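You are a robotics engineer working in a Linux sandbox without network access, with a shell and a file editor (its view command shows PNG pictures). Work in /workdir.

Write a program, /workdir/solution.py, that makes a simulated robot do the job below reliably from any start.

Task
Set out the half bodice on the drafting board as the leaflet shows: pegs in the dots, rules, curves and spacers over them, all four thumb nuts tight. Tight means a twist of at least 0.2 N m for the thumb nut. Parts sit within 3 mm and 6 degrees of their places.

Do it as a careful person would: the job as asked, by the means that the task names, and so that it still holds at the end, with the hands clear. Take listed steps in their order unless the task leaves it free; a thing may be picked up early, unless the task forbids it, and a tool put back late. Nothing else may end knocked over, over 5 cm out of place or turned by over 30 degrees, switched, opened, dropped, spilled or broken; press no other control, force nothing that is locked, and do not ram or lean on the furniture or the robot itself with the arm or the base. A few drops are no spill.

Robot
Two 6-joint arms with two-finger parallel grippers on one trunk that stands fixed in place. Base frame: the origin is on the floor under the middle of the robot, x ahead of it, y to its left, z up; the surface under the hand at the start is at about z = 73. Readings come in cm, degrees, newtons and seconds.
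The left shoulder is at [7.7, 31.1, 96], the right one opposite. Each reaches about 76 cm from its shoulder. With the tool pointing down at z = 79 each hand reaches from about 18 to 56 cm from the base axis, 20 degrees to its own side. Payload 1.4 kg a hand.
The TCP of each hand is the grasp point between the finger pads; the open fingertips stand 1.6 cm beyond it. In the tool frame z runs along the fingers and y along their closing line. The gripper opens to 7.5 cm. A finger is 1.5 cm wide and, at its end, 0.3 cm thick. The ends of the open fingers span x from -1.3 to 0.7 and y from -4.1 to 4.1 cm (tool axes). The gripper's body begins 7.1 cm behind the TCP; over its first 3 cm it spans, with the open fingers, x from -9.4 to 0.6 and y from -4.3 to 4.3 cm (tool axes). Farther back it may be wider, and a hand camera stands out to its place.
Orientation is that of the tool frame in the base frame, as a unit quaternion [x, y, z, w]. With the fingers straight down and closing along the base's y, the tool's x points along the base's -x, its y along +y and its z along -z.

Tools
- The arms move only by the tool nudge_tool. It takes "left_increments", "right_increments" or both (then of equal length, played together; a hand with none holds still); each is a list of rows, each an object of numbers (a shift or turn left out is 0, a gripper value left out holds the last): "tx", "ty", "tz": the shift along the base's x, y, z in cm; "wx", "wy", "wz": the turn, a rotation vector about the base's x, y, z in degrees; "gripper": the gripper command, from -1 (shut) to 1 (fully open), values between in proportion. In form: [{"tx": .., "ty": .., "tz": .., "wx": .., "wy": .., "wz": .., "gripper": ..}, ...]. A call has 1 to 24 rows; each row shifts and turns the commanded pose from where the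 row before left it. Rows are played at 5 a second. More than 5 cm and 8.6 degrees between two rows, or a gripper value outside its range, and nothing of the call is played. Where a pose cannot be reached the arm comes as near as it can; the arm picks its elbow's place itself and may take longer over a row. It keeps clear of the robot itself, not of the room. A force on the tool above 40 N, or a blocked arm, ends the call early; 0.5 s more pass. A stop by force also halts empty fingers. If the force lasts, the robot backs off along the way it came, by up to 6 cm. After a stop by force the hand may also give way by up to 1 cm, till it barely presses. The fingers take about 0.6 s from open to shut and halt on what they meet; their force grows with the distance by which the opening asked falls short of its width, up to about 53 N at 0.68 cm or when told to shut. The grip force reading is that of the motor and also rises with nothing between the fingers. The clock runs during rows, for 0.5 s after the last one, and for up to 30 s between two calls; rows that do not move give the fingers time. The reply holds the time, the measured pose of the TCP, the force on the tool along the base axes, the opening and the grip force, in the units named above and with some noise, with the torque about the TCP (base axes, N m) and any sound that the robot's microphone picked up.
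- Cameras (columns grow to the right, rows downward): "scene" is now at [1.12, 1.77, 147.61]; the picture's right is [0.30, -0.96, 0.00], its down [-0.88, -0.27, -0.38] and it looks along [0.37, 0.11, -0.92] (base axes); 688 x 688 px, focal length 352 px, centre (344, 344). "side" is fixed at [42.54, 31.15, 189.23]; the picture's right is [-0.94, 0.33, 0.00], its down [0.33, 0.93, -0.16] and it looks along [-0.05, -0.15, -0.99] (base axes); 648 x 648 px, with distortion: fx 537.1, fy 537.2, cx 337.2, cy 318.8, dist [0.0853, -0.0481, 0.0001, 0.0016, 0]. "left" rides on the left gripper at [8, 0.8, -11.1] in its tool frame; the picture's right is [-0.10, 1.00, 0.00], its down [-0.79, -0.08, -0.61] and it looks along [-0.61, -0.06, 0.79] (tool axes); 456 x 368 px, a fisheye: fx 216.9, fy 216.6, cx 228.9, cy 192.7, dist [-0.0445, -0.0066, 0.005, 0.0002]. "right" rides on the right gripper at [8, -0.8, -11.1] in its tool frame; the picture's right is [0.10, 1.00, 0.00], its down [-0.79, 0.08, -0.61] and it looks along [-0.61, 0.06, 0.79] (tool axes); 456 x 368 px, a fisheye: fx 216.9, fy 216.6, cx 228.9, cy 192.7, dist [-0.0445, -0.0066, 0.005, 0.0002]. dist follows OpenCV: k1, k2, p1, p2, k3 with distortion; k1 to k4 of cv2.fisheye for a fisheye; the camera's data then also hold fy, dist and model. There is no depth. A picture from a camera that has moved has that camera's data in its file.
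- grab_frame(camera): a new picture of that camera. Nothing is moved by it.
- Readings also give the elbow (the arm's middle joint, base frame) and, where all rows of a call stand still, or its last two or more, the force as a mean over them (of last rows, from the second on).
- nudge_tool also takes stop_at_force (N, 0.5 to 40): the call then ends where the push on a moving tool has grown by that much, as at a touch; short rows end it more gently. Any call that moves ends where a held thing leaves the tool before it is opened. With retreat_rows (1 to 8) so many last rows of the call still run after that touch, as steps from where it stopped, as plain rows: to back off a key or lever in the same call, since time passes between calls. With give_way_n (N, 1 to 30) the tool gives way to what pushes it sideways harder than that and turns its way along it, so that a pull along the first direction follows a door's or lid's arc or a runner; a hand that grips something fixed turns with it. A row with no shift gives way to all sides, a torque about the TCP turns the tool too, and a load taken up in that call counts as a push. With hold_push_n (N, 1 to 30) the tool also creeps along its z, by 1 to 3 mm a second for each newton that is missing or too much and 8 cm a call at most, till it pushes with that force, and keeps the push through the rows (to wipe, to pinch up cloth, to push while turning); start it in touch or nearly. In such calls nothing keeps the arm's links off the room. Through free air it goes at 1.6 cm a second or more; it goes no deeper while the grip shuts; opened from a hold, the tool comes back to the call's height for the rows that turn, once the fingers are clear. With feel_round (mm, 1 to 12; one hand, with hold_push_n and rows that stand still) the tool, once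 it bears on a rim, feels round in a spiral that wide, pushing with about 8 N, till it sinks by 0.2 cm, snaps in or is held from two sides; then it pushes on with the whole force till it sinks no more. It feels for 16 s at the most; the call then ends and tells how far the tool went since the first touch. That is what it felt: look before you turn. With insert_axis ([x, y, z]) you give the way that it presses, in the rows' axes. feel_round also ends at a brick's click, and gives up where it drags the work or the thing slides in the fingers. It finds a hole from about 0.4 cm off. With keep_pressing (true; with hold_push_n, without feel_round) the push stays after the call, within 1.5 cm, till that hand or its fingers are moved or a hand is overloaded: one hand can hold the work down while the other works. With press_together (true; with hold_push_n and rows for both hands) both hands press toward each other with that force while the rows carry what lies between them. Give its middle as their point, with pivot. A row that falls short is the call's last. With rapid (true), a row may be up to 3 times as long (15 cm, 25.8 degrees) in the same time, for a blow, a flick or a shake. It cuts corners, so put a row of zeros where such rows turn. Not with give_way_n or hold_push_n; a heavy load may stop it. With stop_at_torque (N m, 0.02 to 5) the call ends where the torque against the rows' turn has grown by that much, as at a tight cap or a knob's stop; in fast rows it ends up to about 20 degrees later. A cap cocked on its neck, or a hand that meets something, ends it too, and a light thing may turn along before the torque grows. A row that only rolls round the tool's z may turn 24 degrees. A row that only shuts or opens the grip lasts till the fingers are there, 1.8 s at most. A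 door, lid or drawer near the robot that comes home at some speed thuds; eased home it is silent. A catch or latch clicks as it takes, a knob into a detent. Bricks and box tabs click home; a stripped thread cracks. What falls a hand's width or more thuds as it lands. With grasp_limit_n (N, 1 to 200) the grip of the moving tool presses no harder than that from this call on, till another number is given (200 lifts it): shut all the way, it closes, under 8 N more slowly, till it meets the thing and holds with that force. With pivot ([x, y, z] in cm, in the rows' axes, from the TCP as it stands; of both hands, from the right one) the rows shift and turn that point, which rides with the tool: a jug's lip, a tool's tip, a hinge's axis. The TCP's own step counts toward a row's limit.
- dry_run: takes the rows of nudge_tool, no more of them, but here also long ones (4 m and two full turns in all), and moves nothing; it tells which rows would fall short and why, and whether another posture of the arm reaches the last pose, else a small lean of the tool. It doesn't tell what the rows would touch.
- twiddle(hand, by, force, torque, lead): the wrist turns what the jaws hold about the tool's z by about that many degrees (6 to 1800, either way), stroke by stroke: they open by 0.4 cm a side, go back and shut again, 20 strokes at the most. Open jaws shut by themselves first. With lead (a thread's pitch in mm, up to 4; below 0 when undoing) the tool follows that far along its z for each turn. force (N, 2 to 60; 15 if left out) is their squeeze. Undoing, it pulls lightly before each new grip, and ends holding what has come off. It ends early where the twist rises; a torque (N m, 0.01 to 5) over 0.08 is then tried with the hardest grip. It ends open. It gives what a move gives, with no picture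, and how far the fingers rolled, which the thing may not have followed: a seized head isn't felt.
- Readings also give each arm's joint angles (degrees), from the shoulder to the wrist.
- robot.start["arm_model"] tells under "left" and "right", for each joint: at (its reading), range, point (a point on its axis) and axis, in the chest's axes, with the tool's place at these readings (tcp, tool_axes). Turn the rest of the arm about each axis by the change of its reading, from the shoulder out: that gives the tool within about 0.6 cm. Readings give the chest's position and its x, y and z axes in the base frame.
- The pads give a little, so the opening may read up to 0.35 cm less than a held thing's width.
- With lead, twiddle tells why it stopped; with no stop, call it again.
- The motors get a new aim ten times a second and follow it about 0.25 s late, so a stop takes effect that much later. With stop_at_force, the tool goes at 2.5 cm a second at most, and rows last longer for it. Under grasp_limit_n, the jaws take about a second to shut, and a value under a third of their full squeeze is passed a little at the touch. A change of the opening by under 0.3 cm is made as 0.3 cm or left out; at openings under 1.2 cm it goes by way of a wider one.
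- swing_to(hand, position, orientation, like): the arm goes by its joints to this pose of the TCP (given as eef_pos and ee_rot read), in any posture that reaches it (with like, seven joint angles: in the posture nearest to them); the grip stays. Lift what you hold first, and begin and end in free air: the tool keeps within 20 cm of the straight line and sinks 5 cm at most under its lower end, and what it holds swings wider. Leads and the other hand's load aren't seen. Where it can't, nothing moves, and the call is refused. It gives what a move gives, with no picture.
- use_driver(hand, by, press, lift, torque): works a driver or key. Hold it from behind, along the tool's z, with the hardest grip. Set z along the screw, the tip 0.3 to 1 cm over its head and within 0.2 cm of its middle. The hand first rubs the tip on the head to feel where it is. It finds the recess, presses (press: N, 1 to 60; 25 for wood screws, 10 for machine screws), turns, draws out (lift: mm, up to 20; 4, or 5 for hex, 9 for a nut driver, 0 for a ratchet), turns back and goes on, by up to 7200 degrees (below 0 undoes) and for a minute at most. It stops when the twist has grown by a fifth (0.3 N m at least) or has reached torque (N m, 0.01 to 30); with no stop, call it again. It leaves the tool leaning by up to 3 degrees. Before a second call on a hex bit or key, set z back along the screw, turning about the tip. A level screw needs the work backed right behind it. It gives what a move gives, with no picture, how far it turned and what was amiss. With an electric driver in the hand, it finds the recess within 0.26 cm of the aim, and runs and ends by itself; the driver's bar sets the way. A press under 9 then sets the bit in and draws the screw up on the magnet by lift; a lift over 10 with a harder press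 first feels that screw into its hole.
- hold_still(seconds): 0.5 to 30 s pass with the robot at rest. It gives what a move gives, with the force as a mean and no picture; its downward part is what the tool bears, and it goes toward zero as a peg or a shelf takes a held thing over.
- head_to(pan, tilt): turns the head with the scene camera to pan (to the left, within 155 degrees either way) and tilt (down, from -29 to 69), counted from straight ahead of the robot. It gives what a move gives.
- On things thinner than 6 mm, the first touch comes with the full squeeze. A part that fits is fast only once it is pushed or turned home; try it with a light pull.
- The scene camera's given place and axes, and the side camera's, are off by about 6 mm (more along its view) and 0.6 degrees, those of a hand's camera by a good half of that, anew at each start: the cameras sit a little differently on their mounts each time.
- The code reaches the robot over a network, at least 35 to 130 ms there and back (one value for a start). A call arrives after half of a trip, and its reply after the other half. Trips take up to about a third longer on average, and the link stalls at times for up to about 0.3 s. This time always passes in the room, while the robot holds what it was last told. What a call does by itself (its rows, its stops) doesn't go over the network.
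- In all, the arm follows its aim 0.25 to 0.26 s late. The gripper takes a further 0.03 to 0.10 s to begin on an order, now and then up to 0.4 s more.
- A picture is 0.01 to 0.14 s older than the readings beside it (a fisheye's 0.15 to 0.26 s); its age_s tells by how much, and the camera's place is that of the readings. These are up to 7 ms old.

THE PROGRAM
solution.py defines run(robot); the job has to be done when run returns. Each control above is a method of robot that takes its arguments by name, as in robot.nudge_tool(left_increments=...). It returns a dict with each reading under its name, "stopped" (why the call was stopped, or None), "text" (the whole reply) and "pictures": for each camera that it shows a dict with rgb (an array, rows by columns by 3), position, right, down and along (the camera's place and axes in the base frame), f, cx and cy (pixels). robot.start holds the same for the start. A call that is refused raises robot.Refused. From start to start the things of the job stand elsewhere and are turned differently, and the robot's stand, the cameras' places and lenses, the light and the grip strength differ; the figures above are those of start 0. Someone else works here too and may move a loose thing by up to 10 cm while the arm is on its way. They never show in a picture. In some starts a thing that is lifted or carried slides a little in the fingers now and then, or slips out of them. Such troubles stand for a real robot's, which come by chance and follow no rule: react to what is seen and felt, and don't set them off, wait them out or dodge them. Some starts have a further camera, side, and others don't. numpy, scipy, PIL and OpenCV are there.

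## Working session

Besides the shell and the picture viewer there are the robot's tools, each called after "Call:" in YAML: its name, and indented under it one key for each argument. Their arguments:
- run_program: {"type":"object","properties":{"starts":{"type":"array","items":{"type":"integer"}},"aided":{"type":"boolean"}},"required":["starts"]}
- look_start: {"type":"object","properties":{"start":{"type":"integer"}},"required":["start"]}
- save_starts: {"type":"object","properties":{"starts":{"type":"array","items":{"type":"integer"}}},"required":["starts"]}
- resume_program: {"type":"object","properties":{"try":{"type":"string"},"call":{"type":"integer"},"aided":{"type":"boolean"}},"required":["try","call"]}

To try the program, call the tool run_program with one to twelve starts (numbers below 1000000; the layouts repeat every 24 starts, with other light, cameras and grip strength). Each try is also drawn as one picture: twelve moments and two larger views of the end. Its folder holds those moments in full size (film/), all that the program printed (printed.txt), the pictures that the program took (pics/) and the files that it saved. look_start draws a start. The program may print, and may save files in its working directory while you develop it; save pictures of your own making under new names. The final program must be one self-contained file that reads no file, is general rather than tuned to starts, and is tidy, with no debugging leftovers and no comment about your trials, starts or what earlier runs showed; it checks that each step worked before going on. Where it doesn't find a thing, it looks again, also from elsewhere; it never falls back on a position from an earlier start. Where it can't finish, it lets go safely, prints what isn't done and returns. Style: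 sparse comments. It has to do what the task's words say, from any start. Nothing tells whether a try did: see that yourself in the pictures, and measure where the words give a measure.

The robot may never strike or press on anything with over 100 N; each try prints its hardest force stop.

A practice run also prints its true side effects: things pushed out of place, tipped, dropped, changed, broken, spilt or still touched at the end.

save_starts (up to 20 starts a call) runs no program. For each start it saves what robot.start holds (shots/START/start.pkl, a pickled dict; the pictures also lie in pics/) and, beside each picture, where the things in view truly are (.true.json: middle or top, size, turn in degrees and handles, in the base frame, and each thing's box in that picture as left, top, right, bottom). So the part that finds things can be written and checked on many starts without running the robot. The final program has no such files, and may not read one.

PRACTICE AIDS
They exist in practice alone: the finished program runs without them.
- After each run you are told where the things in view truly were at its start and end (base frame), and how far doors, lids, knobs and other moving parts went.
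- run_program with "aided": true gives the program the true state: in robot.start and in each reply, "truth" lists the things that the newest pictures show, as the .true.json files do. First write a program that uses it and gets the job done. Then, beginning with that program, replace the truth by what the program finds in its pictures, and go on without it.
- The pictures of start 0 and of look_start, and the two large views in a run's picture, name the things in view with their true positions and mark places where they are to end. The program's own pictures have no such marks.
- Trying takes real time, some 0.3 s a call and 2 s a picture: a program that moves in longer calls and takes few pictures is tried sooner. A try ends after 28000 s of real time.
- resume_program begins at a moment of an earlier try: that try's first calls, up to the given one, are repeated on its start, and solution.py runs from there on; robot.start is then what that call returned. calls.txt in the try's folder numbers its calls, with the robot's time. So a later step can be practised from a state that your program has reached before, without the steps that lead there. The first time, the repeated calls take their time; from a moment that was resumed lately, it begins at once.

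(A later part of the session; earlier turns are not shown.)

```bash
cd /workdir; cat src/h_stock.py src/i_hands.py src/j_job.py; cat exp15.py; cat ln.sh vn.py dev.py
```

```text
# ---------------------------------------------------------------- finding the loose things

def find_pegs(picture, centre, radius):
    """Likely poses of upright pegs round centre, the best first."""
    side = unit(np.cross(UP, picture.place[:3, 3] - centre))
    shaft = np.outer(np.linspace(1.9, 4.3, 7), UP)
    ends = np.outer((0.2, 0.7, 5.0, 5.4), UP)
    X = np.vstack([shaft - 0.15 * side, shaft + 0.15 * side, shaft - 0.75 * side, shaft + 0.75 * side, ends])
    weights = np.r_[[1 / 14] * 14, [-1 / 18] * 18]
    steps = np.arange(-radius, radius, 0.15)
    places = centre + vec(steps[:, None], steps, 0)
    gold = np.minimum(picture.colour(GOLD, True) / 0.2, 1) * picture.open
    score = (picture.sample(gold, picture.pixel(places[:, :, None] + X)) @ weights).astype(np.float32)
    score = cv2.GaussianBlur(score, (0, 0), 1)
    peaks = np.argwhere((score == cv2.dilate(score, np.ones((17, 17)))) & (score > 0.35))
    return [shift(places[i, j]) for i, j in sorted(map(tuple, peaks), key=lambda p: -score[p])]


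def right_way_round(picture, shape, T):
    """Turn a rule end for end if its middle hole shows at the other place."""
    if shape.lopsided:
        spots = apply(T, np.array([1, -1])[:, None, None] * (shape.holes[1] + ring(0, 0.2, 6)[0]) + UP * THICK)
        beside = spots + 0.8 * (T @ flat(0, 0, 0, shape.headings[0]))[:3, 1] * np.array([1, -1] * 3)[:, None]
        level = picture.sample(picture.grey, picture.pixel(spots)) / (picture.sample(picture.grey, picture.pixel(beside)) + 1)
        here, there = level.mean(1)
        if picture.shows(spots).all() and there < min(here - 0.1, 0.85):
            return T @ flat(0, 0, 0, np.pi)
    return T


def find_lying(picture, shape, area, z):
    return (find_discs if shape.round else find_slabs)(picture, shape, area, z)


def apart(A, B):
    return norm(A[:2, 3] - B[:2, 3])


class Stock(Table):
    def __init__(self, robot):
        super().__init__(robot)
        self.things = [Thing(name, shape) for name, (shape, _) in PARTS.items()]
        for name, shape, count in (("peg", PEG, 5), ("nut", NUT, 4), ("spacer", SPACER, 3)):
            self.things += [Thing(name, shape) for _ in range(count)]
        self.empty_spots = []

    def loose(self, shape):
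        return [thing for thing in self.things if thing.shape is shape and not thing.placed]

    def on_board(self, T):
        return (np.abs((inv(self.board) @ T)[:2, 3]) < BOARD[2, :2]).all()

    def spot_lying(self, picture, shape, area):
        """Scores and poses of such things on the table or on the board, the best first."""
        everything = picture.open.copy()
        hide_prism(picture, apply(self.board, BOARD), TOP - 0.5, TOP)
        found = find_lying(picture, shape, area, TABLE)
        picture.open = everything - picture.open
        found += [(score, T) for score, T in find_lying(picture, shape, area, TOP) if self.on_board(T)
                  and norm(apply(self.board, list(PINS.values()))[:, :2] - T[:2, 3], axis=1).min() > 1.2]
        picture.open = everything
        return sorted(found, key=lambda item: -item[0])

    def take_stock(self):
        """Find all that is not yet in its place, with the head camera."""
        picture = self.scene()
        hide_prism(picture, apply(self.leaflet, LEAFLET), TABLE, LEAFLET_TOP)
        self.hide_known(picture, only_placed=True)
        for shape in [shape for shape, _ in PARTS.values()] + [PEG, NUT, SPACER]:
            if shape is PEG:
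                self.spot_rack(picture)
                continue
            things = self.loose(shape)
            found = self.spot_lying(picture, shape, WORK_AREA) if things else []
            found = [T for score, T in found if score > (0.15 if shape.round else 0.45)
                     and not any(name == things[0].name and apart(T, spot) < 1.5 for name, spot in self.empty_spots)]
            for thing, T in zip(things, found + [None] * len(things)):
                if T is not None:
                    T = picture.fit_part(shape, T, T, (1e-4, 1e-4, 0.03, 0.3, 0.3, 1e-3), (2, 1.5))[0]
                    T = right_way_round(picture, shape, T)
                    hide_thing(picture, shape, T, -0.1)
                thing.pose = T
        note("stock", [(t.name, None if t.pose is None else t.pose[:3, 3]) for t in self.things if not t.placed])  #D

    def spot_rack(self, picture):
        rack = find_rack(picture)
        if rack is None:
            return
        if self.rack is not None and rack[:3, 0] @ self.rack[:3, 0] < 0:
            rack = rack @ flat(0, 0, 0, np.pi)
        for k, peg in enumerate(thing for thing in self.things if thing.shape is PEG):
            if not peg.lifted:
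                peg.pose = shift(apply(rack, (4.0 * k - 8, 0, PEG_IN_RACK - TABLE)))
        self.rack = rack
        hide_prism(picture, apply(rack, RACK * (1, 0.8, 1)), TABLE + 1, RACK_TOP + (1.5 if self.loose(PEG) else 0))

    def sight(self, arm, thing, search):
        """Measure a loose thing with the hand camera. False if it is not there."""
        picture, shape, known = arm.look(), thing.shape, thing.pose
        hide_prism(picture, apply(self.leaflet, LEAFLET), TABLE + 1, TABLE + 25)
        self.hide_known(picture, only_placed=True)
        x, y, z = known[:3, 3]
        guesses = [known]
        if search and shape is PEG:
            guesses = find_pegs(picture, known[:3, 3], 3)
        elif search:
            guesses = [T for _, T in find_lying(picture, shape, ((x - 4, x + 4), (y - 4, y + 4)), z)[:3 if shape.round else 1]]
        others = [other.pose for other in self.loose(shape) if other.pose is not None]
        for guess in sorted(guesses, key=lambda T: apart(T, known))[:2] + [known] * search:
            if any(apart(guess, other) < apart(guess, known) for other in others):
                continue
            if shape.lopsided and guess[:3, 0] @ known[:3, 0] < 0:
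                guess = guess @ flat(0, 0, 0, np.pi)
            doubt = (rad(0.2), rad(0.2), 1e-4 if shape.round else 0.04, 0.4, 0.4, 0.03)
            T, share, count, left = picture.fit_part(shape, guess, guess @ lift(shape.height), doubt, (6, 4, 2.5, 1.5), z + 1.8 * (shape is PEG) - 0.1)
            note("sight", picture, thing, T, share, count, left[3:5], "moved", (T[:2, 3] - known[:2, 3]) * 10, deg(wrap(yaw_of(T) - yaw_of(known))))  #D
            if share > 0.45 and count >= 10:
                thing.pose = right_way_round(picture, shape, levelled(T, z))
                return True
        self.empty_spots.append((thing.name, known))
        thing.pose = None
        return False


# ---------------------------------------------------------------- taking and putting

PAD = np.array([[0.0, 0.0, 1.2]])
SLIDES = [(0, 0), (0.4, 0), (-0.4, 0), (0.8, 0), (-0.8, 0), (0, 6), (0, -6)]
PECKS = vec((0, 0, 1, -1, 0, 0, 2, -2), (0, 0, 0, 0, 0.8, -0.8, 0, 0), 0) * 0.12


def gripped(grip, start, tool):
    """A part's pose in the tool's frame once the jaws have squared it up between them."""
    off = shift(-PAD[0]) @ inv(start @ grip) @ tool @ shift(PAD[0])
    kept = pose(about(1, rotvec(off[:3, :3])[1]), off[:3, 3] * (1, 0, 1))
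    return inv(grip @ shift(PAD[0]) @ kept @ shift(-PAD[0]))


def turned_like(shape, T, model):
    """T, turned as near to model as the part's symmetry allows."""
    if shape.round:
        return flat(*T[:3, 3], yaw_of(model))
    turned = T @ turns(shape)
    return turned[np.abs(wrap(yaw_of(turned) - yaw_of(model))).argmin()]


class Hands(Stock):
    def take(self, leg, thing):
        """Grip a thing and lift it. False if it turns out to lie otherwise than the leg was planned for."""
        arm, shape = leg.arm, thing.shape
        above = grip_height(shape)
        self.travel(arm, lift(max(CARRY - leg.start[2, 3] - above, 3)) @ leg.start @ leg.grip, gape(shape))
        arm.hold()
        for attempt in range(5):
            if not self.sight(arm, thing, attempt == 0):
                self.rise(arm)
                return False
            start = turned_like(shape, thing.pose, leg.start)
            if apart(start, leg.start) > 1.5 or abs(wrap(yaw_of(start) - yaw_of(leg.start))) > rad(10):
                self.rise(arm)
                return False
            T = lift(shape.height - above + 0.8) @ start @ leg.grip
            if attempt == 4 or attempt and norm((apply(T, PAD) - apply(arm.tool, PAD))[:, :2]) < 0.25:
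                break
            if attempt:
                arm.line(lift(2) @ T, rest=0)
            arm.line(T, rest=3)
        T = start @ leg.grip
        arm.line(lift(-0.1 if above else -0.35) @ T, speed=1.0, free=False)
        if (apply(arm.tool, PAD) - apply(T, PAD))[0, 2] > 0.45:
            self.rise(arm)
            raise Trouble(f"the fingers came down on something beside the {thing.name}")
        arm.hold(5, opening=0)
        note("grip", thing.name, "off", (apply(arm.tool, PAD) - apply(T, PAD))[0] * 10, "width", arm.opening)  #D
        if not holding(arm, shape):
            self.let_go(arm, gape(shape))
            raise Trouble(f"the fingers did not close on the {thing.name}")
        arm.gripped = gripped(leg.grip, start, arm.tool)
        arm.load = thing, arm.gripped
        thing.lifted = True
        if shape is PEG:
            arm.line(lift(2.2) @ arm.tool, speed=0.7, rest=0, free=False)
        self.rise(arm)
        return True

    def rise(self, arm):
        T = arm.tool
        lowest = apply(T, PAD)[0, 2] - 0.5 if arm.load is None else (T @ arm.load[1])[2, 3]
        if lowest < CARRY - 0.5:
            arm.line(lift(CARRY - lowest) @ T, rest=0)

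    def let_go(self, arm, opening):
        arm.hold(4, opening=opening)
        arm.load = None
        self.rise(arm)

    def see_load(self, arm, picture):
        """Measure how the load sits in the fingers; it may have slid or tipped between the pads."""
        thing, tool, fingers = arm.load[0], arm.tool, picture.open
        shape = thing.shape
        if shape is PEG:
            picture.open = picture.whole
        frame = pose(about(2, yaw_of(tool)), apply(tool, PAD)[0])
        doubt = (rad(0.4), rad(1.2), 1e-4 if shape.round else rad(0.7), 0.2, 0.1, 0.04)
        fits = []
        for slide, tip in SLIDES:
            start = frame @ pose(about(1, rad(tip)), (slide, 0, 0)) @ inv(frame) @ tool @ arm.gripped
            T, share, count, _ = picture.fit_part(shape, start, frame, doubt, (3, 2, 1.5))
            fits.append((0.8 * count - 3 if fits else count, share, T))
            if fits[0][1] > 0.8:
                break
        best = max(fits, key=lambda fit: fit[0])
        _, share, T = best
        note("held", picture, thing, T, share, best[0], [k for k, f in enumerate(fits) if f is best], "moved", (inv(frame) @ T @ inv(tool @ arm.gripped) @ frame)[:3, 3] * 10, deg(rotvec((inv(frame) @ T @ inv(tool @ arm.gripped) @ frame)[:3, :3])))  #D
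        if share > 0.45:
            arm.load = thing, inv(tool) @ T
            if best is not fits[0]:
                arm.gripped = arm.load[1]
        picture.open = fingers

    def inspect(self, arm):
        """From one picture: how the load sits in the fingers, and where the board is."""
        thing = arm.load[0]
        if not holding(arm, thing.shape):
            raise Trouble(f"the {thing.name} slipped out of the fingers")
        picture = arm.look()
        self.see_load(arm, picture)
        hide_thing(picture, thing.shape, arm.tool @ arm.load[1])
        self.hide_known(picture, thing)
        board = self.see_board(picture)
        note("board", picture, None, board, *picture.quality[:2], "moved", None if board is None else (board[:3, 3] - self.board[:3, 3]) * 10)  #D
        return self.board if board is None else board

    def carry_over(self, arm, T):
        self.travel(arm, lift(CARRY - T[2, 3]) @ T @ inv(arm.load[1]))
        arm.hold()
        return self.inspect(arm)

    def lay_down(self, leg, thing):
        arm = leg.arm
        self.carry_over(arm, leg.end)
        arm.line(lift(1.0) @ leg.end @ inv(arm.load[1]))
        self.push_down(arm, leg.end)
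        thing.pose = levelled(arm.tool @ arm.load[1], leg.end[2, 3])
        self.let_go(arm, gape(thing.shape))

    def seat(self, leg, thing, mouths, enter=0.25):
        """Bring the held thing's holes onto the pins, or a peg's tip into its hole. Gives where it is to end."""
        arm, shape = leg.arm, thing.shape
        end = inv(self.board) @ leg.end
        mouths = mouths[norm((apply(end, shape.holes)[:, None] - mouths)[..., :2], axis=2).argmin(1)]
        span = mouths[-1] - mouths[0]
        entry = pose(rot(np.cross(span, UP) * span[2] / (span @ span + 1e-9)) @ end[:3, :3])
        entry[:3, 3] = (mouths - apply(entry, shape.holes))[[0, -1]].mean(0)
        gap = 0.5 + 0.022 * norm(span)
        board = self.carry_over(arm, leg.end)
        for peck in PECKS @ about(2, yaw_of(arm.tool)).T:
            for attempt in range(7):
                points, targets = apply(arm.load[1], shape.holes), apply(board, mouths) - 0.05 * UP + peck
                step, _, miss = arm.wrist_step(points, targets)
                over = (apply(arm.tool, points) - targets)[:, 2].min()
                note("aim", "step", deg(step), "miss", miss * 10, "over", over)  #D
                if not 0.5 * gap < over < gap + 0.7 or np.abs(step).max() > rad(1.5):
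                    q = arm.solve(board @ entry @ inv(arm.load[1]))
                    hover = arm.true(q + DOWN * gap / jacobian(q, points)[:, 2, 1].mean())
                    if over < gap + 1.5:
                        arm.line(lift(2) @ hover, rest=0)
                    arm.line(hover, rest=3)
                elif miss < 0.07 or attempt == 6:
                    break
                else:
                    arm.trim(points, targets, 0.04)
                board = self.inspect(arm)
            z = targets[:, 2].mean()
            depth = z - arm.dip(points.mean(0), z - 0.55)
            note("dip", depth, arm.arc_misses(arm.q, points, targets).ravel() * 10, arm.reply[arm.hand + "_ft_force"])  #D
            if shape is NUT or depth > enter and self.push_down(arm, board @ end):
                return board @ end
            arm.line(lift(z + gap + 2 - apply(arm.tool, points)[:, 2].mean()) @ arm.tool, rest=2)
            board = self.inspect(arm)
        raise Trouble(f"the {thing.name} does not go on")

    def push_down(self, arm, goal):
        """Lower the load to goal in short steps. False if it sticks on the way."""
        held = arm.load[1]
        left = (arm.tool @ held)[2, 3] - goal[2, 3]
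        for _ in range(8):
            arm.line(lift(max(left - 1.1, -0.5)) @ goal @ inv(held), speed=0.6, rest=1, free=False)
            before, left = left, (arm.tool @ held)[2, 3] - goal[2, 3]
            note("down", left, (inv(goal) @ arm.tool @ held)[:2, 3] * 10, deg(rotvec((inv(goal) @ arm.tool @ held)[:3, :3])), arm.reply[arm.hand + "_ft_force"])  #D
            if left > before - 0.15 or left < 0.05:
                break
        return left < 0.3


def holding(arm, shape):
    return abs(arm.opening - shape.width + 0.12) < 0.35


# ---------------------------------------------------------------- the job

class Job(Hands):
    def choose(self, place):
        """The thing that is easiest to bring to a place, and the first leg of its way."""
        goal = self.board @ place.pose
        options = [(plan(self.arms, self.relief(thing), self.board, thing, goal), thing)
                   for thing in self.loose(place.shape) if thing.pose is not None]
        options = [option for option in options if option[0] is not None]
        if not options:
            raise Trouble(f"nothing for {place.name} is in sight and in reach")
        return min(options, key=lambda option: option[0].cost)

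    def bring(self, place):
        """Take one leg toward filling a place. True once it is filled."""
        leg, thing = self.choose(place)
        arm = leg.arm
        note("PLAN", place.name, arm.hand, leg.final, leg.cost, "tilt", deg(lean_of(leg.grip @ pose(about(1, np.pi)))), deg(arm.solve(leg.start @ leg.grip)).round(), deg(arm.solve(leg.end @ leg.grip)).round())  #D
        if not self.take(leg, thing):
            if thing.pose is None:
                self.take_stock()
            return False
        if not leg.final:
            self.lay_down(leg, thing)
            return False
        self.seat(leg, thing, place.mouths)
        if thing.shape is NUT:
            checkpoint(self)  #D
            raise KeyError
        thing.pose, thing.placed = self.board @ place.pose, True
        self.let_go(arm, thing.shape.width + 0.8)
        return True

    def set_out(self, place):
        for _ in range(8):
            checkpoint(self)  #D
            if self.bring(place):
                return
        raise Trouble(f"{place.name} is not in place")


def run(robot):
    robot=Spy(robot)
    j=restore(Job,robot,BLOB);a=j.arms[1]
    seat=j.board@STEPS[-4].pose
    def st(tag):
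        c=unchain(inv(shift(a.foot))@a.aim)
        note(tag,(a.tool[:3,3]-seat[:3,3]),deg(wrap(yaw_of(a.tool)+np.pi)),'lag',deg(c-a.q-a.bias),a.opening,a.reply['right_ft_force'],a.reply['right_moment'])
    def at(y,h): return flat(*seat[:3,3],y)@lift(h)@hand_over(0)
    def turn(y0,y1,h0,h1,free=False,**k):
        n=int(abs(deg(y1-y0))/7.5)+2;t=np.r_[0.03,np.linspace(0.06,1,n)]
        return a.follow(a.solve(at(y0+t*(y1-y0),h0+t*(h1-h0))),free=free,**k)
    def nut():
        a.look();note('   nut',[(t['centre'],t['yaw'],t['tilt']) for t in CLOCK['last'] if ('nut' in t['name'] or 'board' in t['name']) and t['centre'][2]>75])
    try:
        y=yaw_of(a.tool)+np.pi;y=wrap(y);hd=a.q[0];lo,hi=hd-rad(95),hd+rad(95);st('start')
        turn(y,hi,1.0,0.8);st('back')
        for k in range(16):
            checkpoint(j)
            ok=turn(hi,lo,0.7,0.6,stop_at_torque=0.25);st('cw')
            y=wrap(yaw_of(a.tool)+np.pi);a.hold(3,opening=3.8)
            if k%4==0 or k>7:nut()
            turn(y,hi,0.6,0.6,free=True);st('ccw');a.hold(3,opening=0)
            if not ok: break
        checkpoint(j)
        y=hi
        for k in range(22):
            y-=rad(2);a.follow([a.solve(at(y,.6))],free=False,rest=2);st('step')
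            if k%4==3:nut()
        a.hold(3,opening=3.8);nut()
    except Exception: note('EXC',traceback.format_exc())
    keep(j)
#!/bin/sh
# short log: ln.sh run
grep -v ' held \| board \|CHECK\| aim \| down \| stock ' runs/$1/notes.txt | cut -c1-170
# view notes: vn.py run [filter] -> v/a.png
from dev import *
SH={**{n:s for n,(s,_) in PARTS.items()},'peg':PEG,'nut':NUT,'spacer':SPACER}
def pics(run):
    G=pickle.load(open(f'runs/{run}/notes.pkl','rb'))[0];F=sorted(glob.glob(f'runs/{run}/pics/*.png'),key=lambda f:int(os.path.basename(f).split('_')[0]))
    return dict(zip(G,F[-len(G):]))
def show(run,nums,k=2,crop=None,plain=False):
    N=pickle.load(open(f'runs/{run}/notes.pkl','rb'))[1];P=pics(run);ims=[]
    for n in sorted({x[1] for x in N}|set(nums or [])):
        if nums and n not in nums: continue
        p=Picture(loadpic(P[n]));im=canvas(p,k);im*=230/np.percentile(im,98)
        for tag,m,place,op,name,T in N:
            if m!=n or T is None or plain: continue
            p.place=place
            if name is None: dots(im,p.pixel(apply(T,np.vstack([LINES[0],DOT_RIMS[0]]))),k,(0,255,0),1 if k>2 else 0)
            else: dots(im,p.pixel(apply(T,SH[name].silhouette(apply(inv(T),place[:3,3]))[0])),k,(255,0,0),1)
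        if crop: im=im[crop[1]*k:crop[3]*k,crop[0]*k:crop[2]*k].copy()
        ims.append(label(im,str(n)))
    return ims
OFF=0
if __name__=='__main__':
    import argparse;a=argparse.ArgumentParser();a.add_argument('run');a.add_argument('nums',type=int,nargs='*');a.add_argument('-k',type=int,default=2);a.add_argument('-c',type=int,nargs=4);a.add_argument('-n',type=int,default=2);a.add_argument('-o',type=int,default=0);a.add_argument('-p',action='store_true');a=a.parse_args();OFF=a.o
    save('v/a.png',tile(show(a.run,a.nums,a.k,a.c,a.p),a.n))
import pickle,json,glob,time,types,os,sys
exec(''.join(open(f).read() for f in sorted(glob.glob('/workdir/src/*.py'))))
np.set_printoptions(precision=2,suppress=True,linewidth=200)
def loadpic(f):
    d=json.load(open(f[:-4]+'.json'));d['rgb']=cv2.imread(f)[...,::-1];return d
def truth(st):
    T={}
    for f in glob.glob(f'/workdir/shots/{st%24}/pics/*.true.json'):
        for t in json.load(open(f))['things']:T[t['name'],tuple(t['centre'])]=t
    return list(T.values())
def startof(st): return pickle.load(open(f'/workdir/shots/{st}/start.pkl','rb'))
def save(n,a): cv2.imwrite(n,np.clip(a,0,255).astype(np.uint8)[...,::-1])
def tile(ims,cols):
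    H=max(a.shape[0] for a in ims);W=max(a.shape[1] for a in ims)
    ims=[cv2.copyMakeBorder(a,0,H-a.shape[0],0,W-a.shape[1],0) for a in ims]
    while len(ims)%cols: ims.append(np.zeros_like(ims[0]))
    return np.vstack([np.hstack(ims[i:i+cols]) for i in range(0,len(ims),cols)])
def canvas(p,k=2): return cv2.resize(p.rgb,None,fx=k,fy=k,interpolation=cv2.INTER_CUBIC)
def dots(im,uv,k=2,col=(255,0,0),r=1):
    for u in np.reshape(uv,(-1,2)): cv2.circle(im,tuple(int(round(x)) for x in (u+.5)*k-.5),r,col,-1)
def label(im,s): cv2.putText(im,s,(4,16),0,.55,(255,255,0),2);return im
def ortho(p,x0,x1,y0,y1,z,res,T=np.eye(4)):
    uv=p.pixel(apply(T,vec(np.arange(x1,x0,-res)[:,None],np.arange(y1,y0,-res),z))).astype(np.float32)
    return cv2.remap(p.rgb,uv,None,cv2.INTER_CUBIC)
def arms_of(run,c=None):
    C=pickle.load(open(f'/workdir/runs/{run}/cks.pkl','rb'));ck=C[c] if c else list(C.values())[-1];out={}
    for a in ck['arms']:
        x=Arm.__new__(Arm);x.__dict__.update(a);out[x.hand]=x
    return out,ck
def handpic(f,arms):
    a=arms['left' if 'left' in f else 'right'];p=Picture(loadpic(f))
    q=unchain(inv(shift(a.foot))@p.place@inv(a.given_mount));p.tool=a.true(q);p.place=p.tool@a.mount;return p
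def picfiles(run): return sorted(glob.glob(f'/workdir/runs/{run}/pics/*.png'),key=lambda f:int(os.path.basename(f).split('_')[0]))
```

```bash
cd /workdir; ls runs; ls runs/022_start0 runs/029_start0; grep -n "PLAN" runs/022_start0/notes.txt | cut -c1-160; awk '/PLAN the yellow part .* True/,/PLAN the purple/' runs/022_start0/notes.txt | cut -c1-170 | head -90
```

```text
003_start0
004_start0
004_start1
005_start0
006_start2
006_start3
006_start4
007_start0
007_start5
008_start0
008_start2
008_start23
009_start1
009_start2
010_start13
010_start2
010_start20
010_start7
011_start0
012_start0
013_start0
014_start0
015_start0
015_start5
016_start0
017_start0
018_start0
019_start0
020_start0
021_start0
022_start0
023_start0
024_start0
025_start0
026_start0
027_start0
028_start0
029_start0
runs/022_start0:
calls.txt
cks.pkl
film
film.png
notes.txt
pics
printed.txt
solution.py

runs/029_start0:
calls.txt
cks.pkl
film
film.png
notes.pkl
notes.txt
pics
printed.txt
solution.py
2:c271 t0 PLAN the green part left True 7.67 tilt 0.00 [-57.  70.  47.  63.  -1. -49.] [-61.  34. 112.  37.   5.  26.]
21:c303 t556 PLAN the red part left True 2.01 tilt 0.00 [43. 45. 99. 37. -3. 52.] [-33.  14. 146.  21.  -2.  62.]
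39:c332 t604 PLAN the blue part left True 1.02 tilt 0.00 [ 23.  40. 108.  33.  -3.  27.] [-32.  49.  84.  47.  -2.  63.]
57:c357 t643 PLAN the spacer at the nape point left True 2.48 tilt 28.00 [-31.  66.  57.  28.  -2.   0.] [ 14.  17. 144.  -8.   1.   7.]
80:c394 t699 PLAN the spacer at the shoulder point right False 6.36 tilt 10.00 [16. 58. 71. 42. -2.  4.] [61. 41. 97. 32. -4. -8.]
91:c416 t740 PLAN the spacer at the shoulder point left True 0.66 tilt 0.00 [-53.  35. 110.  35.  -1.   2.] [ 19.  15. 141.  25.  -2. -26.]
108:c446 t798 PLAN the spacer at the mid point right True 2.47 tilt 28.00 [14. 59. 72. 22. -1.  1.] [70. 65. 50. 36. -7. -8.]
135:c494 t874 PLAN the orange part left True 1.49 tilt 10.00 [43. 67. 52. 53.  3. 37.] [-52.  44.  90.  40.  -9. -47.]
159:c543 t956 PLAN the yellow part left True 0.63 tilt 0.00 [ 36.  36. 115.  29.  -3.  40.] [-28.  31. 116.  34.  -2. -24.]
268:c701 t1173 PLAN the purple part right False 11.79 tilt 20.00 [ -0.  36. 128.  37.  -8.  15.] [ 40.  59.  71.  62. -20.  52.]
277:c722 t1214 PLAN the purple part left True 1.26 tilt 0.00 [-50.  38. 104.  38.  -1.  -9.] [ -3.  35. 109.  37.  -2.  38.]
300:c759 t1281 PLAN the pink part right True 2.72 tilt 20.00 [  8.  28. 131.  13. -19. -59.] [69. 59. 60. 42. -4. -3.]
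321:c794 t1340 PLAN the teal part right False 6.99 tilt 0.00 [ 11.  47.  96.  39.  -3. -79.] [49. 49. 84. 48. -3. 35.]
329:c810 t1369 PLAN the teal part left True 0.74 tilt 0.00 [-44.  40. 100.  40.  -1. -54.] [ 13.  23. 126.  32.  -2.   3.]
359:c852 t1438 PLAN the thumb nut at the waist point right True 0.94 tilt 0.00 [23. 57. 74. 50. -3.  1.] [33. 62. 55. 64. -3. 14.]
364:c861 t1464 PLAN the thumb nut at the waist point left True 2.65 tilt 0.00 [-16.  67.  54.  59.  -2. -94.] [-38.  64.  51.  65.  -1. -83.]
369:c868 t1482 PLAN the thumb nut at the waist point right False 7.59 tilt 20.00 [26. 69. 51. 42. -1.  4.] [ 55.  33. 114.  14.  -4.  -3.]
374:c875 t1502 PLAN the thumb nut at the waist point right False 16.09 tilt 48.00 [ 17.  76.  46.  13. -20. -18.] [ 50.  30. 138. -35.  -0.   1.]
c543 t956 PLAN the yellow part left True 0.63 tilt 0.00 [ 36.  36. 115.  29.  -3.  40.] [-28.  31. 116.  34.  -2. -24.]
c547 t964 sight #547 yellow 1.00 193 [0.01 0.02] moved [-1.33  1.66] 0.14
c549 t967 sight #549 yellow 0.97 171 [0.   0.02] moved [0.61 0.56] 0.06
c552 t970 sight #552 yellow 0.99 176 [0.   0.02] moved [-0.22  0.07] -0.07
c554 t974 grip yellow off [1.52 0.72 0.09] width 2.52
c559 t983 held #559 yellow 0.98 94 [0] moved [-0.98 -0.03 -0.2 ] [-0.02  0.48 -0.45]
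c559 t983 board #559  0.97 85 moved [ 1.25 -0.13 -0.47]
c559 t983 aim step [-2.85 -0.99 -0.21] miss 22.51 over 2.36
c562 t986 held #562 yellow 0.95 91 [0] moved [-0.29 -0.02 -0.25] [-0.02  0.56 -0.43]
c562 t986 board #562  0.97 72 moved [ 0.51 -1.11 -0.15]
c562 t986 aim step [ 0.06 -0.16 -0.36] miss 1.06 over 0.74
c570 t998 held #570 yellow 0.96 92 [0] moved [-0.19 -0.02 -0.29] [-0.03  0.45 -0.38]
c570 t998 board #570  0.97 72 moved [-0.26 -0.61 -0.24]
c570 t998 aim step [ 0.1  -0.08  0.19] miss 1.10 over 0.70
c580 t1012 held #580 yellow 0.98 94 [0] moved [-0.98 -0.02 -0.3 ] [-0.04  0.53 -0.33]
c580 t1012 board #580  0.97 71 moved [-0.14 -0.33 -0.2 ]
c580 t1012 aim step [ 0.13 -0.02 -0.03] miss 0.80 over 0.66
c591 t1028 held #591 yellow 0.96 89 [0] moved [-0.88 -0.03 -0.21] [-0.03  0.53 -0.28]
c591 t1028 board #591  0.96 71 moved [-0.01 -0.5  -0.16]
c591 t1028 aim step [-0.07  0.09  0.15] miss 0.60 over 0.37
c594 t1032 held #594 yellow 1.00 93 [0] moved [-1.01 -0.03 -0.27] [-0.04  0.49 -0.25]
c594 t1032 board #594  0.97 72 moved [ 0.73 -1.05 -0.23]
c594 t1032 aim step [-0.54  0.19 -0.02] miss 3.61 over 0.74
c596 t1033 held #596 yellow 0.97 90 [0] moved [-0.72 -0.04 -0.28] [-0.03  0.53 -0.24]
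c596 t1033 board #596  0.97 71 moved [ 0.26 -0.84 -0.14]
c596 t1033 aim step [0.08 0.07 0.03] miss 0.68 over 0.57
c599 t1038 dip 0.47 [ 0.99 -0.36 -0.21  0.43  3.65 -1.6 ] [-3.2, 0.9, 1.7]
c600 t1039 down 1.06 [-0.61 -0.07] [0.19 0.37 0.1 ] [2.9, 1.1, 3.9]
c601 t1041 down 0.77 [-0.34 -0.12] [0.35 0.19 0.08] [0.6, -1.2, 10.1]
c602 t1042 down 0.74 [-0.44 -0.29] [ 0.3   0.19 -0.02] [-0.6, 0.0, 11.8]
c604 t1045 held #604 yellow 0.90 89 [0] moved [-0.06 -0.07  0.11] [ 0.01 -2.34 -0.09]
c604 t1045 board #604  0.98 88 moved [ 0.35 -0.24 -0.46]
c604 t1045 aim step [-4.44 -0.34 -0.41] miss 34.50 over 2.57
c606 t1046 held #606 yellow 0.90 89 [0] moved [ 0.13 -0.11  0.12] [ 0.01 -2.29 -0.12]
c606 t1046 board #606  0.97 70 moved [ 0.77 -0.89 -0.09]
c606 t1046 aim step [-0.37  0.19  0.08] miss 2.23 over 0.73
c610 t1051 held #610 yellow 0.91 90 [0] moved [ 0.03 -0.11  0.16] [ 0.02 -2.28 -0.12]
c610 t1051 board #610  0.97 70 moved [ 0.64 -0.88 -0.09]
c610 t1051 aim step [0.02 0.01 0.07] miss 0.26 over 0.67
c613 t1056 dip 0.40 [ 0.84 -0.38 -1.07  0.45  2.31 -1.47] [-1.3, 0.8, 1.3]
c614 t1057 down 1.03 [-0.71 -1.01] [-0.2   0.15 -0.03] [2.3, 0.8, 4.5]
c615 t1059 down 0.80 [-0.8  -1.15] [-0.3   0.2  -0.03] [1.1, -0.6, 11.0]
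c616 t1061 down 0.77 [-0.87 -1.29] [-0.35  0.22 -0.03] [0.8, 1.2, 11.5]
c618 t1063 held #618 yellow 0.80 78 [0] moved [-0.3  -0.13  0.32] [ 0.04 -2.12  0.39]
c618 t1063 board #618  0.97 83 moved [ 0.86  0.1  -0.46]
c618 t1063 aim step [-3.74  0.2   0.32] miss 26.91 over 2.78
c620 t1065 held #620 yellow 0.96 94.60 [6] moved [-0.73  0.07 -0.29] [-0.03 -5.65 -0.29]
c620 t1065 board #620  0.97 71 moved [ 0.29 -0.68 -0.18]
c620 t1065 aim step [-0.14 -0.39 -1.61] miss 4.52 over 1.01
c623 t1068 held #623 yellow 0.97 123 [0] moved [-0.02  0.01 -0.18] [-0.01  0.07  0.  ]
c623 t1068 board #623  0.97 69 moved [ 0.69 -0.37  0.04]
c623 t1068 aim step [ 0.05  0.   -0.01] miss 0.33 over 0.67
c626 t1072 dip 0.44 [ 2.89 -1.4   1.32 -0.73  4.84 -2.78] [-1.5, 1.2, 1.3]
c627 t1074 down 1.16 [0.45 0.27] [-0.17 -0.1   0.02] [2.0, 1.2, 5.5]
c628 t1075 down 0.73 [ 0.32 -0.33] [-0.17 -0.03 -0.04] [1.3, 1.8, 9.5]
c629 t1077 down 0.69 [ 0.1  -0.76] [-0.24  0.   -0.04] [-1.8, 0.2, 12.8]
c631 t1079 held #631 yellow 0.79 100 [0] moved [ 1.15 -0.12  0.35] [ 0.04 -1.58  0.13]
c631 t1079 board #631  0.97 74 moved [-0.11 -0.49 -0.14]
c631 t1079 aim step [-4.46 -0.18 -0.4 ] miss 32.84 over 2.77
c633 t1081 held #633 yellow 0.79 99 [0] moved [ 1.36 -0.17  0.41] [ 0.   -1.65  0.11]
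c633 t1081 board #633  0.97 68 moved [ 0.63 -0.25  0.09]
c633 t1081 aim step [-0.64 -0.24  0.03] miss 4.45 over 0.88
c642 t1094 held #642 yellow 0.77 96 [0] moved [ 1.53 -0.17  0.38] [ 0.01 -2.06  0.09]
c642 t1094 board #642  0.97 66 moved [ 0.61 -0.57  0.05]
c642 t1094 aim step [-0.13 -0.05 -0.05] miss 0.98 over 0.82
c645 t1098 held #645 yellow 0.78 89 [0] moved [ 1.43 -0.15  0.51] [ 0.03 -1.71  0.27]
c645 t1098 board #645  0.97 65 moved [ 0.95 -0.88 -0.01]
c645 t1098 aim step [-0.02  0.07  0.18] miss 0.50 over 0.74
c648 t1102 dip -0.06 [ 1.64 -0.51  0.18 -0.24  3.72 -2.41] [-4.6, 3.4, 8.6]
c650 t1104 held #650 yellow 0.87 109 [0] moved [-0.74 -0.07  0.47] [ 0.01 -1.6   0.16]
c650 t1104 board #650  0.96 73 moved [ 0.19 -0.9  -0.14]
c650 t1104 aim step [-2.77  0.53 -0.72] miss 19.83 over 2.71
c652 t1106 held #652 yellow 0.83 105 [0] moved [-0.19 -0.08  0.45] [ 0.04 -1.76  0.09]
c652 t1106 board #652  0.99 68 moved [ 0.73 -0.73  0.04]
c652 t1106 aim step [-0.57  0.01 -0.03] miss 3.70 over 0.77
c655 t1109 held #655 yellow 0.88 111 [0] moved [-0.81 -0.05  0.47] [ 0.02 -1.76  0.1 ]
c655 t1109 board #655  0.99 68 moved [ 1.22 -0.84  0.02]
c655 t1109 aim step [-0.03  0.04 -0.04] miss 0.31 over 0.68
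c659 t1115 dip 0.26 [ 0.45 -0.13 -1.87  1.23  1.18 -0.53] [-2.7, 2.4, 3.6]
c660 t1116 down 1.19 [0.27 0.33] [-0.18  0.13 -0.09] [2.4, 1.2, 4.6]
c661 t1118 down 0.76 [ 0.02 -0.08] [-0.05  0.06 -0.09] [1.6, 0.0, 9.4]
c662 t1120 down 0.72 [-0.07 -0.38] [-0.12  0.08 -0.  ] [-1.4, 1.3, 13.6]
c664 t1122 held #664 yellow 0.97 92.20 [6] moved [-0.64 -0.    0.04] [ 0.02 -5.51  0.03]
c664 t1122 board #664  0.97 73 moved [ 0.02 -0.7  -0.14]
c664 t1122 aim step [-3.97 -0.62 -1.16] miss 29.96 over 2.39
c667 t1125 held #667 yellow 0.96 118 [0] moved [ 0.07  0.02 -0.02] [ 0.01  0.01 -0.  ]
c667 t1125 board #667  0.99 67 moved [ 0.32 -0.19 -0.02]
c667 t1125 aim step [-0.25 -0.61 -0.05] miss 2.84 over 0.92
c680 t1144 held #680 yellow 0.96 118 [0] moved [0.03 0.02 0.04] [ 0.01  0.07 -0.  ]
c680 t1144 board #680  0.97 66 moved [ 0.53 -0.29 -0.1 ]
```

View /workdir/start0/pics/000_scene.png

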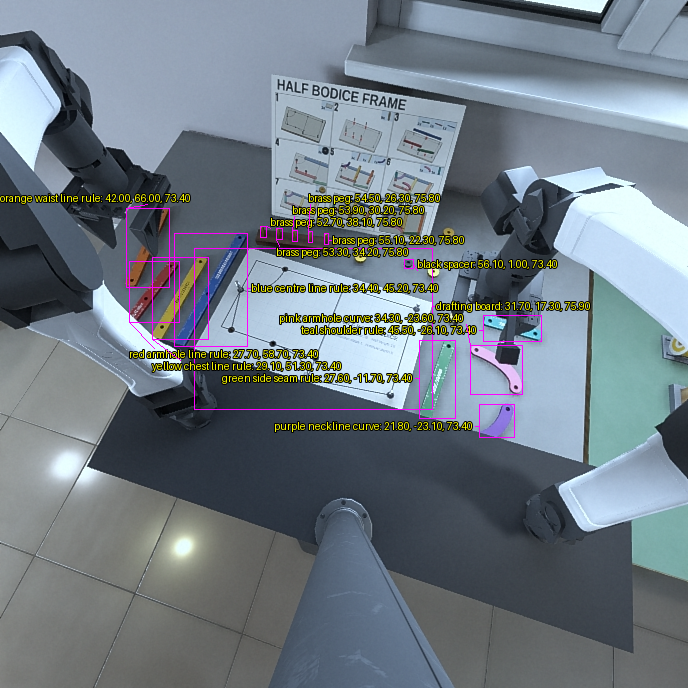

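```bash
cd /workdir; for r in runs/010_* runs/015_* runs/020* runs/022* runs/029*; do echo $r $(stat -c '%y' $r/solution.py | cut -c12-19) $(ls -t --time-style=full-iso -l $r/pics | sed -n '2p;$p' | awk '{print substr($7,1,8)}') $(stat -c '%y' $r/film.png | cut -c12-19) $(tail -1 $r/calls.txt | cut -c1-60); done; du -sh runs; df -h . | tail -1; cat runs/029_start0/notes.txt | cut -c1-200 | tail -70
```

```text
runs/010_start13 03:26:41 00:00:00 00:00:00 00:00:00 91 213.6 s grab_frame
runs/010_start2 03:26:41 00:00:00 00:00:00 00:00:00 102 245.6 s grab_frame
runs/010_start20 03:26:41 00:00:00 00:00:00 00:00:00 77 188.9 s grab_frame
runs/010_start7 03:26:41 00:00:00 00:00:00 00:00:00 80 183.7 s grab_frame
runs/015_start0 03:50:02 00:00:00 00:00:00 00:00:00 81 162.4 s nudge_tool
runs/015_start5 03:50:02 00:00:00 00:00:00 00:00:00 81 159.7 s nudge_tool
runs/020_start0 05:47:50 00:00:00 00:00:00 00:00:00 397 707.1 s nudge_tool
runs/022_start0 06:03:47 00:00:00 00:00:00 00:00:00 882 1522.2 s grab_frame
runs/029_start0 09:20:58 00:00:00 00:00:00 00:00:00 1013 1812.0 s grab_frame
643M	runs
/dev/vda        252G  2.2G   79G   3% /
c915 t1582 CHECKPOINT
c917 t1590 cw [ 0.13 -0.17  1.78] -61.10 lag [-0.58 -1.7   0.77 -0.26 -0.13  1.13] 2.64 [6.3, 4.4, 0.7] [0.09, -0.24, 0.11]
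c920 t1599 ccw [-0.12 -0.03  2.05] 128.32 lag [ 0.52 -1.18  0.51 -0.55 -0.6  -0.69] 3.75 [6.7, 5.0, -2.3] [-0.05, 0.03, -0.07]
c921 t1600 CHECKPOINT
c923 t1608 cw [ 0.16 -0.24  2.04] -61.18 lag [-0.51 -1.42  0.91 -0.69 -0.22  1.12] 2.67 [4.8, 3.1, -0.4] [-0.05, -0.06, 0.1]
c926 t1617 ccw [-0.1   0.02  2.05] 128.11 lag [ 0.53 -1.44  1.   -0.99 -0.5  -0.77] 3.78 [6.4, 5.0, -1.4] [-0.09, 0.01, -0.06]
c927 t1618 CHECKPOINT
c929 t1627 cw [ 0.16 -0.25  2.02] -60.99 lag [-0.51 -1.22  0.5  -0.22 -0.23  1.32] 2.61 [5.9, 4.0, -0.1] [0.01, -0.22, 0.1]
c932 t1635 ccw [ 0.08 -0.    2.12] 128.31 lag [ 0.59 -1.26  0.75 -0.63 -0.61 -0.63] 3.81 [7.8, 6.2, -1.9] [-0.07, 0.03, -0.05]
c933 t1636 CHECKPOINT
c935 t1645 cw [ 0.12 -0.16  2.11] -60.86 lag [-0.63 -1.19  0.63 -0.39 -0.24  1.33] 2.58 [6.8, 4.7, -0.1] [-0.06, -0.09, 0.09]
c937 t1646    nut [([31.7, 17.3, 75.9], -93.0, 0), ([42.8, -3.6, 77.9], -170.0, 0)]
c939 t1653 ccw [-0.02  0.04  2.25] 128.29 lag [ 0.55 -1.05  0.52 -0.51 -0.51 -0.68] 3.78 [6.9, 5.1, -2.0] [-0.09, 0.03, -0.04]
c940 t1655 CHECKPOINT
c942 t1664 cw [ 0.16 -0.21  2.18] -60.88 lag [-0.6  -1.22  0.91 -0.74 -0.33  1.33] 2.64 [7.1, 5.2, -0.8] [-0.09, 0.01, 0.09]
c945 t1673 ccw [0.02 0.04 2.09] 128.34 lag [ 0.57 -1.24  0.69 -0.59 -0.49 -0.63] 3.84 [7.6, 5.9, -1.9] [-0.08, 0.08, -0.07]
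c946 t1674 CHECKPOINT
c948 t1683 cw [ 0.16 -0.23  2.05] -60.90 lag [-0.57 -1.5   1.09 -0.84 -0.34  1.34] 2.67 [7.0, 4.7, -0.1] [0.03, -0.21, 0.13]
c951 t1691 ccw [-0.11 -0.03  2.14] 128.38 lag [ 0.54 -1.22  0.69 -0.78 -0.51 -0.64] 3.78 [6.7, 5.1, -1.7] [-0.1, 0.04, -0.05]
c952 t1692 CHECKPOINT
c954 t1702 cw [ 0.16 -0.24  2.08] -60.96 lag [-0.52 -1.24  0.65 -0.4  -0.22  1.33] 2.64 [7.7, 4.5, -0.8] [0.02, -0.21, 0.08]
c957 t1710 ccw [-0.02  0.09  2.27] 128.33 lag [ 0.53 -1.15  0.74 -0.71 -0.5  -0.68] 3.84 [7.9, 5.0, -1.3] [-0.09, 0.04, -0.08]
c958 t1712 CHECKPOINT
c960 t1721 cw [ 0.18 -0.26  2.22] -60.96 lag [-0.52 -0.9   0.42 -0.29 -0.33  1.33] 2.55 [6.0, 3.7, -0.6] [0.11, -0.26, 0.08]
c962 t1722    nut [([31.7, 17.3, 75.9], -93.0, 0), ([42.8, -3.6, 77.7], 155.0, 0)]
c964 t1729 ccw [-0.04 -0.02  2.23] 128.24 lag [ 0.57 -1.19  0.75 -0.82 -0.53 -0.68] 3.75 [7.0, 4.3, -2.7] [-0.09, 0.0, -0.04]
c965 t1730 CHECKPOINT
c967 t1740 cw [ 0.14 -0.18  2.2 ] -60.85 lag [-0.64 -1.24  0.99 -0.83 -0.35  1.33] 2.58 [7.1, 4.8, -0.5] [0.02, -0.09, 0.13]
c969 t1741    nut [([31.7, 17.3, 75.9], -93.0, 0), ([42.8, -3.6, 77.6], -27.0, 0)]
c971 t1748 ccw [0.09 0.03 2.11] 128.49 lag [ 0.6  -1.17  0.57 -0.43 -0.6  -0.52] 3.78 [7.9, 6.6, -2.7] [-0.06, 0.0, -0.08]
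c972 t1750 CHECKPOINT
c974 t1759 cw [ 0.1  -0.16  2.08] -60.73 lag [-0.76 -1.28  0.81 -0.57 -0.54  1.34] 2.64 [6.2, 4.6, 1.0] [0.09, -0.25, 0.07]
c976 t1760    nut [([31.7, 17.3, 75.9], -93.0, 0), ([42.8, -3.6, 77.5], 146.0, 0)]
c978 t1768 ccw [-0.04  0.02  2.15] 128.41 lag [ 0.53 -1.35  0.95 -0.95 -0.65 -0.64] 3.84 [8.6, 5.9, -1.3] [-0.06, 0.03, -0.05]
c979 t1769 CHECKPOINT
c980 t1776 STOP stopped in row 18 (right hand): the torque grew by the amount asked; the commanded pose is now the measured one
c980 t1776 SHORT left_eef_pos: [7.86, 58.65, 98.46]
c980 t1776 cw [ 0.36 -0.15  2.18] 14.29 lag [ 0.01  0.83 -0.32  0.31 -0.17  0.19] 2.67 [-1.6, -0.9, 0.9] [-0.01, -0.06, -0.2]
c982 t1777    nut [([31.7, 17.3, 75.9], -93.0, 0), ([42.8, -3.6, 77.5], 32.0, 0)]
c983 t1782 ccw [ 0.08 -0.07  2.25] 129.93 lag [ 0.63 -1.01  0.42 -0.55 -0.6   0.68] 3.78 [7.7, 6.5, -2.0] [-0.07, -0.01, -0.07]
c984 t1783 CHECKPOINT
c985 t1784 step [ 0.02 -0.08  2.21] 129.88 lag [ 0.65  1.88 -1.96  1.25  0.75  4.25] 2.64 [-2.1, -4.1, -0.2] [-0.09, 0.34, 0.35]
c986 t1785 step [ 0.02 -0.05  2.19] 128.24 lag [ 0.58  1.88 -2.03  1.3  -0.02  4.54] 2.64 [-6.9, -8.5, 0.5] [0.17, -0.07, 0.51]
c987 t1787 step [ 0.06 -0.01  2.27] 126.54 lag [ 0.    1.9  -1.88  1.15 -0.04  4.81] 2.64 [-7.0, -6.5, 0.7] [0.17, -0.09, 0.54]
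c988 t1788 step [ 0.07 -0.03  2.27] 124.94 lag [-0.03  1.88 -1.87  1.06 -0.13  5.18] 2.64 [-8.4, -7.8, -0.2] [0.09, 0.05, 0.58]
c989 t1788    nut [([31.7, 17.3, 75.9], -93.0, 0)]
c990 t1789 step [ 0.05 -0.04  2.15] 123.52 lag [-0.59  1.93 -2.24  1.37 -0.82  5.75] 2.64 [-6.6, -5.2, 0.3] [-0.17, 0.16, 0.6]
c991 t1790 step [ 0.04 -0.01  2.26] 120.92 lag [-0.64  1.52 -1.23  0.4  -0.81  5.11] 2.67 [-7.3, -6.3, -0.7] [-0.01, 0.03, 0.54]
c992 t1792 step [0.01 0.01 2.27] 118.81 lag [-0.69  1.57 -1.3   0.47 -0.81  4.94] 2.67 [-7.6, -6.9, -0.2] [0.03, 0.01, 0.51]
c993 t1793 step [-0.02  0.04  2.29] 116.69 lag [-0.71  1.78 -1.62  0.78 -0.72  4.79] 2.67 [-5.6, -6.4, -0.2] [-0.08, 0.09, 0.49]
c994 t1793    nut [([31.7, 17.3, 75.9], -93.0, 0), ([42.8, -3.6, 77.5], 25.0, 0)]
c995 t1794 step [0.01 0.08 2.28] 114.55 lag [-0.74  1.63 -1.37  0.69 -0.04  4.62] 2.67 [-7.7, -7.0, -0.6] [0.02, 0.05, 0.41]
c996 t1795 step [-0.02  0.14  2.25] 111.86 lag [-0.81  1.39 -0.97  0.49 -0.03  3.87] 2.67 [-8.1, -6.5, -0.1] [0.04, 0.03, 0.37]
c997 t1797 step [-0.04  0.17  2.27] 109.84 lag [-0.87  1.69 -1.5   1.03 -0.03  3.79] 2.67 [-6.4, -4.7, 0.2] [-0.05, 0.14, 0.34]
c998 t1798 step [-0.04  0.12  2.26] 107.42 lag [-0.82  1.88 -1.85  1.36 -0.03  3.42] 2.67 [-8.0, -4.5, 0.5] [-0.08, 0.1, 0.25]
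c999 t1798    nut [([31.7, 17.3, 75.9], -93.0, 0), ([42.8, -3.6, 77.5], 24.0, 0)]
c1000 t1799 step [-0.08  0.11  2.17] 104.94 lag [-0.82  1.94 -2.18  1.73 -0.03  2.93] 2.64 [-8.3, -5.8, 0.7] [-0.05, 0.06, 0.18]
c1001 t1800 step [-0.03  0.12  2.29] 102.61 lag [-0.8   1.88 -1.77  1.39 -0.03  2.63] 2.64 [-8.4, -5.7, -0.5] [-0.03, -0.07, 0.11]
c1002 t1801 step [-0.05  0.04  2.16] 100.15 lag [-0.72  1.94 -2.2   1.83 -0.03  2.25] 2.61 [-9.0, -5.4, 0.6] [-0.02, 0.03, 0.05]
c1003 t1803 step [-0.03  0.07  2.17] 98.38 lag [-0.74  1.89 -2.08  1.75 -0.03  2.44] 2.58 [-7.6, -4.5, 0.2] [-0.1, 0.13, 0.1]
c1004 t1803    nut [([31.7, 17.3, 75.9], -93.0, 0), ([42.8, -3.6, 77.5], 24.0, 0)]
c1005 t1804 step [0.06 0.17 2.31] 97.14 lag [-0.81  1.77 -1.51  1.31 -0.03  3.14] 2.55 [-4.7, -2.8, -0.2] [-0.08, 0.08, 0.22]
c1006 t1805 step [-0.    0.1   2.18] 96.17 lag [-0.86  1.96 -2.17  1.66 -0.03  4.13] 2.55 [-4.5, -3.6, -0.5] [-0.04, 0.15, 0.29]
c1007 t1807 step [0.07 0.18 2.3 ] 94.93 lag [-0.92  1.85 -1.7   1.25 -0.02  4.82] 2.55 [-6.6, -5.4, 1.1] [-0.04, 0.12, 0.51]
c1008 t1808 step [-0.    0.12  2.18] 93.65 lag [-0.98  1.96 -2.21  1.54 -0.02  5.49] 2.55 [-6.3, -5.6, -0.6] [-0.03, 0.2, 0.65]
c1009 t1808    nut [([31.7, 17.3, 75.9], -93.0, 0), ([42.8, -3.6, 77.5], 24.0, 0)]
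c1010 t1809 step [0.06 0.19 2.25] 92.08 lag [-1.02  1.88 -1.9   1.33 -0.02  5.87] 2.58 [-7.0, -4.7, 0.0] [-0.01, 0.21, 0.67]
c1011 t1810 step [-0.    0.15  2.18] 90.41 lag [-1.07  2.08 -2.43  1.69 -0.01  6.16] 2.58 [-7.5, -4.7, -0.5] [-0.01, 0.17, 0.73]
c1013 t1811    nut [([31.7, 17.3, 75.9], -93.0, 0), ([42.8, -3.6, 77.5], 22.0, 0)]
c1013 t1811 CHECKPOINT
```

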